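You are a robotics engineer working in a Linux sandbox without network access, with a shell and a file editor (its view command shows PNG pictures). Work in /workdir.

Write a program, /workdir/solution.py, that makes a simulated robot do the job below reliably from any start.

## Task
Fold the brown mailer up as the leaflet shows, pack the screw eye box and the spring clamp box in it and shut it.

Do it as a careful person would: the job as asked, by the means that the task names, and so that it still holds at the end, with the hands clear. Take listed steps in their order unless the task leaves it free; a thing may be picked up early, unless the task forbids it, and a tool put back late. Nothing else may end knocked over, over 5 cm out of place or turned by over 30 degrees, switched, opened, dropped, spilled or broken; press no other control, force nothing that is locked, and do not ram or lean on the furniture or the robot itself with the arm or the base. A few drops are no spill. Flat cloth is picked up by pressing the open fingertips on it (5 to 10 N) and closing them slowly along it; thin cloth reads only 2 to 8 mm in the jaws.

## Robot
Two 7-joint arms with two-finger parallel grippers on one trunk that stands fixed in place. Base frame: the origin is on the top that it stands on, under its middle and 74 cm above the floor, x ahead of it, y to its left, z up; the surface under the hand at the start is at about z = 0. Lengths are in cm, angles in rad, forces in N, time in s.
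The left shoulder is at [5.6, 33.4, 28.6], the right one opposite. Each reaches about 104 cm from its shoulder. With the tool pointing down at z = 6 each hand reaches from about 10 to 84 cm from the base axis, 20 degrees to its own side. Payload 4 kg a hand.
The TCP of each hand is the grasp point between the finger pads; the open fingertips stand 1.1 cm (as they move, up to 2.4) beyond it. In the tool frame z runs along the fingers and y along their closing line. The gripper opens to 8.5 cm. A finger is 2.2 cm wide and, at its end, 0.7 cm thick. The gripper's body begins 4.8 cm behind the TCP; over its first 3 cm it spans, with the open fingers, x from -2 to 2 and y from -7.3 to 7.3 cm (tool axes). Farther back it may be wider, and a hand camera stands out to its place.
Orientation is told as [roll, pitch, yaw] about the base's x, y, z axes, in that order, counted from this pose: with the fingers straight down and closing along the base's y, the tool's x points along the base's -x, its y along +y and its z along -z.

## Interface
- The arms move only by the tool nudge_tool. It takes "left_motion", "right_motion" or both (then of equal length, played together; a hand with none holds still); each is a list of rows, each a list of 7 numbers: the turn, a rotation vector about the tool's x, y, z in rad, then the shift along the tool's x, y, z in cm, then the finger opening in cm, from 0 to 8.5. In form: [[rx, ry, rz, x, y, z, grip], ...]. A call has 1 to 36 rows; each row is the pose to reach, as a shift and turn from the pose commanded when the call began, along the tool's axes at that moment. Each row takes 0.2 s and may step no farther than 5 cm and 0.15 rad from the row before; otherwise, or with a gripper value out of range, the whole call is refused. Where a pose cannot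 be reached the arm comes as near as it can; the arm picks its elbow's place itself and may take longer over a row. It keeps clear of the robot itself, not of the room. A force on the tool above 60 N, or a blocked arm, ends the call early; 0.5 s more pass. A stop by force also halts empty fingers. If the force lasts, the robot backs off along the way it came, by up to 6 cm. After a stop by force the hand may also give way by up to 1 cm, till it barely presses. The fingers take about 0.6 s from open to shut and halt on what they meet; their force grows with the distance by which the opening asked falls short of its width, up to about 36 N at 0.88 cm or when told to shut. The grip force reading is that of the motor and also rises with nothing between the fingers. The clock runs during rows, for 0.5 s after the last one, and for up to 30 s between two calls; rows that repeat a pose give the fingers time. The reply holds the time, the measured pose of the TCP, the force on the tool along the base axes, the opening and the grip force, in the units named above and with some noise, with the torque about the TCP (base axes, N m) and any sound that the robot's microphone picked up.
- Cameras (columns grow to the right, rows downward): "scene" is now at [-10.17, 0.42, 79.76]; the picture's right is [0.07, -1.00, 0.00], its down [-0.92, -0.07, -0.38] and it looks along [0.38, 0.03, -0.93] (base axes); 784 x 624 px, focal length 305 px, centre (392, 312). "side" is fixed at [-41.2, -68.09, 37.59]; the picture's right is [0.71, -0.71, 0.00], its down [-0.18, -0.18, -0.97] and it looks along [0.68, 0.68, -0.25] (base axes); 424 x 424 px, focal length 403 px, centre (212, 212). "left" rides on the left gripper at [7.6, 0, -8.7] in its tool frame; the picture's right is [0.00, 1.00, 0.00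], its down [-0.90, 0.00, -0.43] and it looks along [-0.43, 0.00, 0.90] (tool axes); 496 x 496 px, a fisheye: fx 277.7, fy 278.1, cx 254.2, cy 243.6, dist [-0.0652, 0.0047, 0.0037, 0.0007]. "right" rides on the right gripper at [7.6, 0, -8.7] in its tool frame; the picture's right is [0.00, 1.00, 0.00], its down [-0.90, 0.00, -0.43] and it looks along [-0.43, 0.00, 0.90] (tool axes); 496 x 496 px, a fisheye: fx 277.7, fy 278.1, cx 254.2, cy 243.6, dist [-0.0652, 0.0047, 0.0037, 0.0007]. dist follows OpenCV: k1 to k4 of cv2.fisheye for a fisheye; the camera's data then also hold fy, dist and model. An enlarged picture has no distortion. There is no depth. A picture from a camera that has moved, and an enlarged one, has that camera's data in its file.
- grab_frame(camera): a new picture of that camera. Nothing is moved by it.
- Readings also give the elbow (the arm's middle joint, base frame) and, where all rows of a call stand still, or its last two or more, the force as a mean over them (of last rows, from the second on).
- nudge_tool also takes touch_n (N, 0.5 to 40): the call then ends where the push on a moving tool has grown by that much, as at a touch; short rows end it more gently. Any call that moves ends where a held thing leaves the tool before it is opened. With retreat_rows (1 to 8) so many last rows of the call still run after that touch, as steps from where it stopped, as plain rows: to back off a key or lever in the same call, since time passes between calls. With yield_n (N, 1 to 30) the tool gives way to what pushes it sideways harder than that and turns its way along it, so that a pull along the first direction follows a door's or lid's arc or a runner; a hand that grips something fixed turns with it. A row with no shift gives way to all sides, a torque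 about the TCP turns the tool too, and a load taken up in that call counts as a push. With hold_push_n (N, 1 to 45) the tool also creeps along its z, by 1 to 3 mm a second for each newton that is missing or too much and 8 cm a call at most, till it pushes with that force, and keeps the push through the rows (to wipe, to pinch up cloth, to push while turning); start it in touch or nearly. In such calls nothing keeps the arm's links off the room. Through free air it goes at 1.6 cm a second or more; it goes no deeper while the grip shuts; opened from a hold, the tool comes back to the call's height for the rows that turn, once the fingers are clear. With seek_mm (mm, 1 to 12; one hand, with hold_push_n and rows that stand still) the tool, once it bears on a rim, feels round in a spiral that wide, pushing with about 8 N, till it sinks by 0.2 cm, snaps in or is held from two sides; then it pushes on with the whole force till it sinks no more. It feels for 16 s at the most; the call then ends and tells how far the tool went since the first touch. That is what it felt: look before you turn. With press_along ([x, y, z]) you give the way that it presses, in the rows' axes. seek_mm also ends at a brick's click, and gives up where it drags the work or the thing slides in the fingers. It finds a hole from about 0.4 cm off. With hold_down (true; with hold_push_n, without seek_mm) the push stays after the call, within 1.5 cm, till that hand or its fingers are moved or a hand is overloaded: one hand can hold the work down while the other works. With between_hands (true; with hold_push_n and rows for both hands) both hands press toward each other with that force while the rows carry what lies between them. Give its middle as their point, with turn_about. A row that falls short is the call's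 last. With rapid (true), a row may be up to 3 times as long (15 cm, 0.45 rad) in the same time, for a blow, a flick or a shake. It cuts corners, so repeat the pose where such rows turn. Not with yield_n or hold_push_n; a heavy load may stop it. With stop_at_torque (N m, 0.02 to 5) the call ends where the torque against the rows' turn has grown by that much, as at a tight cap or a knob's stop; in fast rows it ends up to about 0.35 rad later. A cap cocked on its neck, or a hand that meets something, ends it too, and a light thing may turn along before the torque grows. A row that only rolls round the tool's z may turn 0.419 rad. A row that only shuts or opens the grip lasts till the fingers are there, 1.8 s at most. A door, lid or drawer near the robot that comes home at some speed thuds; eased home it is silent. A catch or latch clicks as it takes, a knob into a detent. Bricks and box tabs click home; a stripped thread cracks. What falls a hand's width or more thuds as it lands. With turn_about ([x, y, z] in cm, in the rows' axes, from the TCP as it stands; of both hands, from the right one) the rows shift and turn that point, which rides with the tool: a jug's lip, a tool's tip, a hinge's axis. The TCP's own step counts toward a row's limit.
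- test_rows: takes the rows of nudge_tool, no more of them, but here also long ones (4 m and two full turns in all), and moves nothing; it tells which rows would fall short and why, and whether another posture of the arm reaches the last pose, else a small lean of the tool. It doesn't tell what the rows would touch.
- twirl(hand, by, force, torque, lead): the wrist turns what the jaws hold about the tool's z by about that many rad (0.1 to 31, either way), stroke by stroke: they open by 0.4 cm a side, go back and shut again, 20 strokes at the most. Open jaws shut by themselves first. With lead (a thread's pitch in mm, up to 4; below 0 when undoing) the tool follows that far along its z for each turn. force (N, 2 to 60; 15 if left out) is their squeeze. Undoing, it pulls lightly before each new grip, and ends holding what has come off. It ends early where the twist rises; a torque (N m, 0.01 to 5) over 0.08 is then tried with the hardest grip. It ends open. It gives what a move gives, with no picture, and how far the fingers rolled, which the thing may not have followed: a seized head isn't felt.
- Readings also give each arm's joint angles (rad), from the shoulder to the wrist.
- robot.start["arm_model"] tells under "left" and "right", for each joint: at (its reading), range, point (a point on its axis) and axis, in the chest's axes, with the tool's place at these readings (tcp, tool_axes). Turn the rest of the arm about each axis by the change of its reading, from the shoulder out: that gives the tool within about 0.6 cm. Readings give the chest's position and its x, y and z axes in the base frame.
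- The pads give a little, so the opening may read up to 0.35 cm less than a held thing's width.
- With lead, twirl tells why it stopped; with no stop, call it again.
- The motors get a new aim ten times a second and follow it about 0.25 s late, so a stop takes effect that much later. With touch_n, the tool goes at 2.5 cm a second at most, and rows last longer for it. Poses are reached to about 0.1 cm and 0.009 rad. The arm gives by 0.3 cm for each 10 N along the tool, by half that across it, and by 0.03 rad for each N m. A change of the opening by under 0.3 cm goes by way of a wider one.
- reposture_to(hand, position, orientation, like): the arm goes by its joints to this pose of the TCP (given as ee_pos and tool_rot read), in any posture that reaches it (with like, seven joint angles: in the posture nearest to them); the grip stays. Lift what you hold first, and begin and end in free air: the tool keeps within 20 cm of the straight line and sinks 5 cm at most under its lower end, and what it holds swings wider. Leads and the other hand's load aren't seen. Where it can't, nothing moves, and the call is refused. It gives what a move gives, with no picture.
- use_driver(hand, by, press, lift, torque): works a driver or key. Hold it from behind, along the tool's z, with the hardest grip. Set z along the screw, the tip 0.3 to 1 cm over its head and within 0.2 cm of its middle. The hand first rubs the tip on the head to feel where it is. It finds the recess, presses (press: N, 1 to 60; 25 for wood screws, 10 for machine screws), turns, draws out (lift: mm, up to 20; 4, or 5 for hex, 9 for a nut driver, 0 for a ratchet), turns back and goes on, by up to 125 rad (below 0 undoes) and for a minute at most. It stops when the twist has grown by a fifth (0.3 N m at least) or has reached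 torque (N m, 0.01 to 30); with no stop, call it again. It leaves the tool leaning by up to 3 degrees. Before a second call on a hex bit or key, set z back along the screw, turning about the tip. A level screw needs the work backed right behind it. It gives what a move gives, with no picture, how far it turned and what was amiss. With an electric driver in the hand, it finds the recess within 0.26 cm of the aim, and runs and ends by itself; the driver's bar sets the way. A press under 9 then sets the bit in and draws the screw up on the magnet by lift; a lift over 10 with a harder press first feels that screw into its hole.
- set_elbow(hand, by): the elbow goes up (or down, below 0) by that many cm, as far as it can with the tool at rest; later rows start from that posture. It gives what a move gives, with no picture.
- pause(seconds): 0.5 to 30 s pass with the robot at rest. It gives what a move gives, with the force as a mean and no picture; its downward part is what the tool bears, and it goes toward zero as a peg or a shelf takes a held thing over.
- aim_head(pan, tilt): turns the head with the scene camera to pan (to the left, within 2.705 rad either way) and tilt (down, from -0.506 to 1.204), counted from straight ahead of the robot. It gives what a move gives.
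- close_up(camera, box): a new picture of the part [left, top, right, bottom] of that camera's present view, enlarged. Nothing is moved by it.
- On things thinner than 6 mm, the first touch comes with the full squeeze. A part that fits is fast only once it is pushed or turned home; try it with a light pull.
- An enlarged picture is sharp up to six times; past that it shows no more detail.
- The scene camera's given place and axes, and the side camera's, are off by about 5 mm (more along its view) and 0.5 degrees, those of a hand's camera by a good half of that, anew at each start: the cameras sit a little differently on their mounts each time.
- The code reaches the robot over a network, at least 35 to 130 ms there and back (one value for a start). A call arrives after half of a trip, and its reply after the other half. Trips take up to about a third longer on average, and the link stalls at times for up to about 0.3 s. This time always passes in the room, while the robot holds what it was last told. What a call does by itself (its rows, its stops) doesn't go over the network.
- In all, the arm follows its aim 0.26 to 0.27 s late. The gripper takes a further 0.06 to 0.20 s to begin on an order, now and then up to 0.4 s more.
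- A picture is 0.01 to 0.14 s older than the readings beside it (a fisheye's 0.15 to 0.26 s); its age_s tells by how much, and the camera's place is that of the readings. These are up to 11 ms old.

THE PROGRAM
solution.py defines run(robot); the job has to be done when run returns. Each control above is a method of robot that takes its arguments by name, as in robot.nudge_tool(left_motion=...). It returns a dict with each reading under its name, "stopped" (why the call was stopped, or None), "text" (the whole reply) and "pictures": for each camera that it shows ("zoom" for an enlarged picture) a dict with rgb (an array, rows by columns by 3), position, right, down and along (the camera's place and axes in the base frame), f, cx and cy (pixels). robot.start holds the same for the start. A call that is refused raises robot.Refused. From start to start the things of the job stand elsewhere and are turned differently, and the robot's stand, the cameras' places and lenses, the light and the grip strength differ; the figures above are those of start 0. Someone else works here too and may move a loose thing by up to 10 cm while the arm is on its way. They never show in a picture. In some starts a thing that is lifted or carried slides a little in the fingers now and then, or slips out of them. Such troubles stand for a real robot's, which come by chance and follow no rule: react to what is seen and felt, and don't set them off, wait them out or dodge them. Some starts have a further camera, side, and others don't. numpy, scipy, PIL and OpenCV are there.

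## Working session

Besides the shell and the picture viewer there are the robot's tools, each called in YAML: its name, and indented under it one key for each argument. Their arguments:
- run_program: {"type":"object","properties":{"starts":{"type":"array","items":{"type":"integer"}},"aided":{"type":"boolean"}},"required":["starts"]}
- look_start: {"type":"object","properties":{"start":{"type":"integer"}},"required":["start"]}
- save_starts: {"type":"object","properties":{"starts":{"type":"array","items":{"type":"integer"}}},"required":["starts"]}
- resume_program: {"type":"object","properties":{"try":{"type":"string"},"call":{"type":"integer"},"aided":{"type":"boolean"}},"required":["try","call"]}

Start 0 reads:
clock: 0.0
left_ee_pos: [39.86, 22.93, 30.14]
left_tool_rot: [0.0, -0.001, 0.001]
left_ft_force: [1.7, 0.5, -0.3]
left_torque: [0.03, 0.0, -0.02]
left_grip_width: 8.5
left_gripper_force: 0.1
left_joint angles: [-0.723, 0.511, -1.515, 1.716, 0.518, 1.415, 2.269]
left_elbow: [20.24, 46.96, 65.56]
right_ee_pos: [44.06, -13.24, 33.4]
right_tool_rot: [0.002, -0.002, 0.0]
right_ft_force: [-0.1, 0.3, 0.3]
right_torque: [0.0, 0.02, 0.02]
right_grip_width: 8.51
right_gripper_force: 0.0
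right_joint angles: [-0.007, 0.361, -0.707, 1.419, 0.234, 1.445, 2.445]
right_elbow: [20.25, -33.7, 67.88]
chest position: [-0.01, 0.0, 28.58]
chest axes: [[1.0, 0.0004, 0.0], [-0.0004, 1.0, 0.0], [0.0, 0.0, 1.0]]
head pan, tilt: [0.072, 1.183]
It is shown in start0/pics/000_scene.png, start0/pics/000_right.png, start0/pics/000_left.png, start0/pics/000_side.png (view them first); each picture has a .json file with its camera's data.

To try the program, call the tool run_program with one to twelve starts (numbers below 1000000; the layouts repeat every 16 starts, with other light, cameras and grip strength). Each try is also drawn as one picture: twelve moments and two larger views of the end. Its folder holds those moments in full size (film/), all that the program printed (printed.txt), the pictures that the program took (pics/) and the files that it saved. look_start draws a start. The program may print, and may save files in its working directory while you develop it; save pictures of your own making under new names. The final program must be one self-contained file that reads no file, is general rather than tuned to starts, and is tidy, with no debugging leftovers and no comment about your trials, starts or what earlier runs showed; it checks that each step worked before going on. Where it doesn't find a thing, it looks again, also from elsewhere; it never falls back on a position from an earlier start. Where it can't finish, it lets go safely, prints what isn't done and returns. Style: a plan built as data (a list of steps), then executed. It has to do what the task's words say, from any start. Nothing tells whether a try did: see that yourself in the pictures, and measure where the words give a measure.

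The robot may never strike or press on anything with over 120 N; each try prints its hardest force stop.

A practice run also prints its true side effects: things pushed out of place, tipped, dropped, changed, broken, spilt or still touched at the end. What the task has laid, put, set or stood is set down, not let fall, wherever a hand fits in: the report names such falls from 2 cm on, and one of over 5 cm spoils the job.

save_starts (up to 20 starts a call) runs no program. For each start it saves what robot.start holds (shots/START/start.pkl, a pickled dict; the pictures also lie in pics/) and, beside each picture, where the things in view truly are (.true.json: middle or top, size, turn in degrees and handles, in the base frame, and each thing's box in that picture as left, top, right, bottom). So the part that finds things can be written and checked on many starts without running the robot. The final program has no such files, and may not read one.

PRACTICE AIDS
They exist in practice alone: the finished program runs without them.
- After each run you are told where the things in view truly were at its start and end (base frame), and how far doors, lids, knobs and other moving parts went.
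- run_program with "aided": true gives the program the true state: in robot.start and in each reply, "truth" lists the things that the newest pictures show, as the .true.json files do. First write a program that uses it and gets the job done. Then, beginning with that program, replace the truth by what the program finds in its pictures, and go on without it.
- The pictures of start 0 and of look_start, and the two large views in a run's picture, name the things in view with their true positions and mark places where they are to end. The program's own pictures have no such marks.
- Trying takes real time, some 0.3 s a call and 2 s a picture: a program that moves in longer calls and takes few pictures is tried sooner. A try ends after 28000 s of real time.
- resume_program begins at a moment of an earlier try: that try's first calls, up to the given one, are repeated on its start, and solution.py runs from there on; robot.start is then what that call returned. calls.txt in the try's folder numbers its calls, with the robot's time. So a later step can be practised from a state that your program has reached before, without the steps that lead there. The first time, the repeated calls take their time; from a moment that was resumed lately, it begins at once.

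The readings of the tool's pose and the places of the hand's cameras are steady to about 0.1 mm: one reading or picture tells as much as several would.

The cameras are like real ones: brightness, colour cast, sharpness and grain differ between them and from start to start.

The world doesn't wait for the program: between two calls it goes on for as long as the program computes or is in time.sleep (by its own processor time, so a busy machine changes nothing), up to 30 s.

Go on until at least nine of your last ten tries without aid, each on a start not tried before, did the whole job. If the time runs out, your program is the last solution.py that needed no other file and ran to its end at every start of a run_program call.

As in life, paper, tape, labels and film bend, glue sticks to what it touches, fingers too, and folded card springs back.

```bash
cd /workdir; ls -laR . | head -50; cat start0/pics/*.json; nproc; free -g; python3 -V
```

```text
.:
total 16
drwxr-xr-x  4 agent agent 4096 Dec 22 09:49 .
drwxr-xr-x 22 root  root  4096 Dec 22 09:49 ..
drwxr-xr-x  2 agent agent 4096 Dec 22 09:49 pics
drwxr-xr-x  3 agent agent 4096 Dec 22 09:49 start0

./pics:
total 8
drwxr-xr-x 2 agent agent 4096 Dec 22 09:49 .
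drwxr-xr-x 4 agent agent 4096 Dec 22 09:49 ..

./start0:
total 12
drwxr-xr-x 3 agent agent 4096 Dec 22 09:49 .
drwxr-xr-x 4 agent agent 4096 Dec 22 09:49 ..
drwxr-xr-x 2 agent agent 4096 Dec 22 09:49 pics

./start0/pics:
total 1460
drwxr-xr-x 2 agent agent   4096 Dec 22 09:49 .
drwxr-xr-x 3 agent agent   4096 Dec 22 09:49 ..
-rw-r--r-- 1 agent agent    265 Jan  1  1970 000_left.json
-rw-r--r-- 1 agent agent 308313 Jan  1  1970 000_left.png
-rw-r--r-- 1 agent agent    268 Jan  1  1970 000_right.json
-rw-r--r-- 1 agent agent 305284 Jan  1  1970 000_right.png
-rw-r--r-- 1 agent agent    194 Jan  1  1970 000_scene.json
-rw-r--r-- 1 agent agent 584732 Jan  1  1970 000_scene.png
-rw-r--r-- 1 agent agent    196 Jan  1  1970 000_side.json
-rw-r--r-- 1 agent agent 263857 Jan  1  1970 000_side.png
{"position": [32.25, 22.91, 38.76], "right": [-0.0012, 1.0, -0.0], "down": [0.9026, 0.001, 0.4305], "along": [0.4305, 0.0005, -0.9026], "f": 277.7, "cx": 254.2, "cy": 243.6, "fy": 278.1, "dist": [-0.0652, 0.0047, 0.0037, 0.0007], "model": "fisheye", "age_s": 0.221}{"position": [36.42, -13.33, 42.06], "right": [-0.0005, 1.0, 0.0012], "down": [0.9023, -0.0001, 0.431], "along": [0.431, 0.0013, -0.9023], "f": 277.7, "cx": 254.2, "cy": 243.6, "fy": 278.1, "dist": [-0.0652, 0.0047, 0.0037, 0.0007], "model": "fisheye", "age_s": 0.194}{"position": [-10.17, 0.42, 79.76], "right": [0.0727, -0.9974, 0.0], "down": [-0.9236, -0.0673, -0.3774], "along": [0.3764, 0.0274, -0.926], "f": 305.2, "cx": 392.0, "cy": 312.0, "age_s": 0.036}{"position": [-41.2, -68.09, 37.59], "right": [0.7079, -0.7063, 0.0], "down": [-0.1793, -0.1797, -0.9673], "along": [0.6832, 0.6847, -0.2538], "f": 402.8, "cx": 212.0, "cy": 212.0, "age_s": 0.048}2
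               total        used        free      shared  buff/cache   available
Mem:               3           0           3           0           0           3
Swap:              0           0           0
Python 3.13.15
```

View /workdir/start0/pics/000_scene.png

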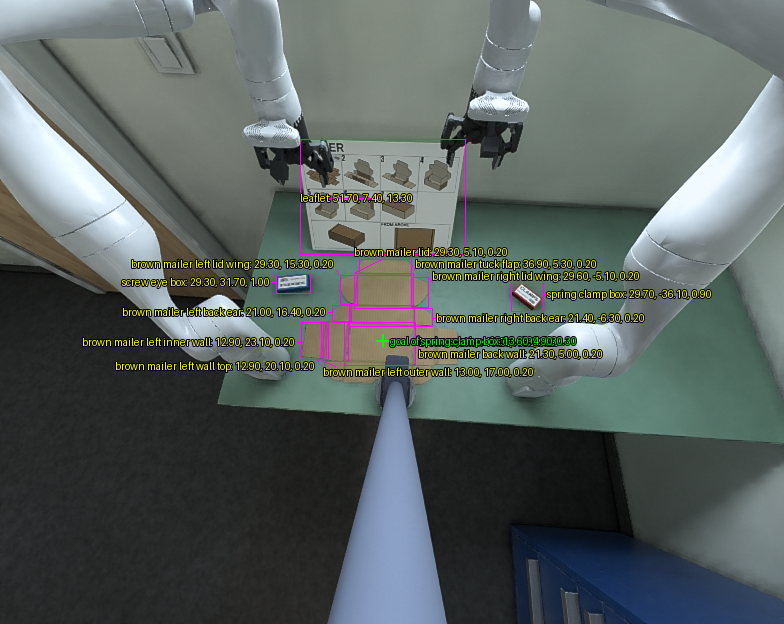

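View /workdir/start0/pics/000_right.png

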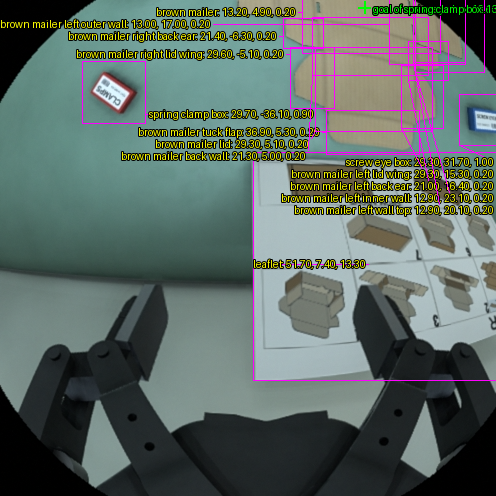

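View /workdir/start0/pics/000_left.png

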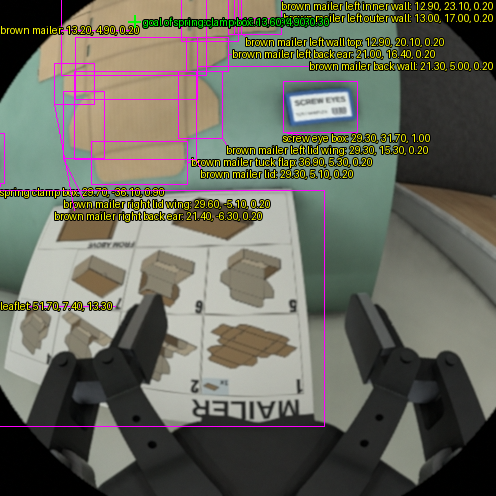

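View /workdir/start0/pics/000_side.png

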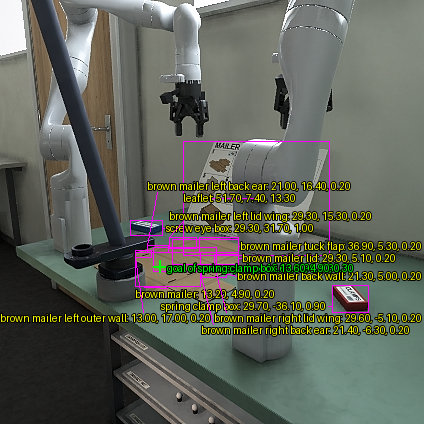

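save_starts:
  starts: [0,1,2,3,4,5,6,7,8,9,10,11,12,13,14,15]

```text
shots/0: start.pkl, pics/000_scene.true.json, pics/000_right.true.json, pics/000_left.true.json, pics/000_side.true.json
shots/1: start.pkl, pics/000_scene.true.json, pics/000_right.true.json, pics/000_left.true.json, pics/000_side.true.json
shots/2: start.pkl, pics/000_scene.true.json, pics/000_right.true.json, pics/000_left.true.json, pics/000_side.true.json
shots/3: start.pkl, pics/000_scene.true.json, pics/000_right.true.json, pics/000_left.true.json, pics/000_side.true.json
shots/4: start.pkl, pics/000_scene.true.json, pics/000_right.true.json, pics/000_left.true.json, pics/000_side.true.json
shots/5: start.pkl, pics/000_scene.true.json, pics/000_right.true.json, pics/000_left.true.json, pics/000_side.true.json
shots/6: start.pkl, pics/000_scene.true.json, pics/000_right.true.json, pics/000_left.true.json, pics/000_side.true.json
shots/7: start.pkl, pics/000_scene.true.json, pics/000_right.true.json, pics/000_left.true.json, pics/000_side.true.json
shots/8: start.pkl, pics/000_scene.true.json, pics/000_right.true.json, pics/000_left.true.json, pics/000_side.true.json
shots/9: start.pkl, pics/000_scene.true.json, pics/000_right.true.json, pics/000_left.true.json, pics/000_side.true.json
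shots/10: start.pkl, pics/000_scene.true.json, pics/000_right.true.json, pics/000_left.true.json, pics/000_side.true.json
shots/11: start.pkl, pics/000_scene.true.json, pics/000_right.true.json, pics/000_left.true.json, pics/000_side.true.json
shots/12: start.pkl, pics/000_scene.true.json, pics/000_right.true.json, pics/000_left.true.json, pics/000_side.true.json
shots/13: start.pkl, pics/000_scene.true.json, pics/000_right.true.json, pics/000_left.true.json, pics/000_side.true.json
shots/14: start.pkl, pics/000_scene.true.json, pics/000_right.true.json, pics/000_left.true.json, pics/000_side.true.json
shots/15: start.pkl, pics/000_scene.true.json, pics/000_right.true.json, pics/000_left.true.json, pics/000_side.true.json
```

```bash
cd /workdir; ls -R shots | head -40; cat shots/0/pics/*scene*.true.json; pip list 2>/dev/null
```

```text
shots:
0
1
10
11
12
13
14
15
2
3
4
5
6
7
8
9

shots/0:
pics
start.pkl

shots/0/pics:
000_left.json
000_left.png
000_left.true.json
000_right.json
000_right.png
000_right.true.json
000_scene.json
000_scene.png
000_scene.true.json
000_side.json
000_side.png
000_side.true.json

shots/1:
pics
start.pkl

{"time_s": 0.0, "things": [{"name": "brown mailer", "centre": [13.2, 4.9, 0.2], "size": [18.6, 10.8, 0.3], "yaw": -89.0, "tilt": 0, "foot_top_z": [0.0, 0.3], "box": [344, 322, 415, 365]}, {"name": "screw eye box", "centre": [29.3, 31.7, 1.0], "size": [9.2, 4.6, 2.0], "yaw": 101.0, "tilt": 0, "foot_top_z": [0.0, 2.0], "box": [276, 273, 310, 293]}, {"name": "brown mailer inside", "top": [13.6, 4.9, 0.3], "size": [14.2, 8.1], "yaw": -89.0}, {"name": "spring clamp box", "centre": [29.7, -36.1, 0.9], "size": [7.6, 4.2, 1.8], "yaw": -130.0, "tilt": 0, "foot_top_z": [0.0, 1.8], "box": [511, 283, 543, 311]}, {"name": "leaflet", "centre": [51.7, 7.4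, 13.3], "size": [42.0, 19.3, 26.5], "yaw": -88.0, "tilt": 0, "foot_top_z": [0.0, 26.5], "box": [300, 139, 465, 254]}, {"name": "brown mailer left lid wing", "centre": [29.3, 15.3, 0.2], "handles": [[30.4, 17.2, 0.2]], "moves": "turns", "axis": [1.0, 0.02, 0.0], "pivot": [29.0, 13.3, 0.2], "now": 0.0, "shut_open": [90.0, 0.0], "box": [340, 275, 357, 304]}, {"name": "brown mailer tuck flap", "centre": [36.9, 5.3, 0.2], "handles": [[38.6, 5.3, 0.2]], "moves": "turns", "axis": [0.02, -1.0, 0.0], "pivot": [34.5, 5.2, 0.2], "now": -0.0, "shut_open": [90.0, 0.0], "box": [359, 259, 411, 275]}, {"name": "brown mailer left back ear", "centre": [21.0, 16.4, 0.2], "handles": [[20.6, 18.2, 0.2]], "moves": "turns", "axis": [1.0, 0.02, 0.0], "pivot": [21.3, 14.0, 0.2], "now": 0.0, "shut_open": [90.0, 0.0], "box": [332, 305, 351, 322]}, {"name": "brown mailer lid", "centre": [29.3, 5.1, 0.2], "moves": "turns", "axis": [0.02, -1.0, 0.0], "pivot": [24.1, 5.1, 0.2], "now": -0.0, "shut_open": [90.0, 0.0], "box": [354, 273, 413, 308]}, {"name": "brown mailer right lid wing", "centre": [29.6, -5.1, 0.2], "handles": [[30.7, -6.8, 0.2]], "moves": "turns", "axis": [-1.0, -0.02, 0.0], "pivot": [29.3, -3.1, 0.2], "now": 0.0, "shut_open": [90.0, 0.0], "box": [411, 277, 428, 307]}, {"name": "brown mailer back wall", "centre": [21.3, 5.0, 0.2], "moves": "turns", "axis": [0.02, -1.0, 0.0], "pivot": [18.6, 5.0, 0.2], "now": -0.0, "shut_open": [90.0, 0.0], "box": [349, 305, 414, 326]}, {"name": "brown mailer left inner wall", "centre": [12.9, 23.1, 0.2], "handles": [[12.9, 25.0, 0.2]], "moves": "turns", "axis": [1.0, 0.02, 0.0], "pivot": [12.9, 20.4, 0.2], "now": 0.0, "shut_open": [90.0, 0.0], "box": [301, 322, 326, 359]}, {"name": "brown mailer left wall top", "centre": [12.9, 20.1, 0.2], "moves": "turns",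 "axis": [1.0, 0.02, 0.0], "pivot": [13.0, 19.7, 0.2], "now": 0.0, "shut_open": [90.0, 0.0], "box": [321, 323, 328, 359]}, {"name": "brown mailer left outer wall", "centre": [13.0, 17.0, 0.2], "moves": "turns", "axis": [1.0, 0.02, 0.0], "pivot": [13.0, 14.2, 0.2], "now": -0.0, "shut_open": [90.0, 0.0], "box": [323, 321, 348, 361]}, {"name": "brown mailer right back ear", "centre": [21.4, -6.3, 0.2], "handles": [[21.0, -8.2, 0.2]], "moves": "turns", "axis": [-1.0, -0.02, 0.0], "pivot": [21.5, -4.0, 0.2], "now": 0.0, "shut_open": [90.0, 0.0], "box": [414, 308, 432, 326]}]}
```

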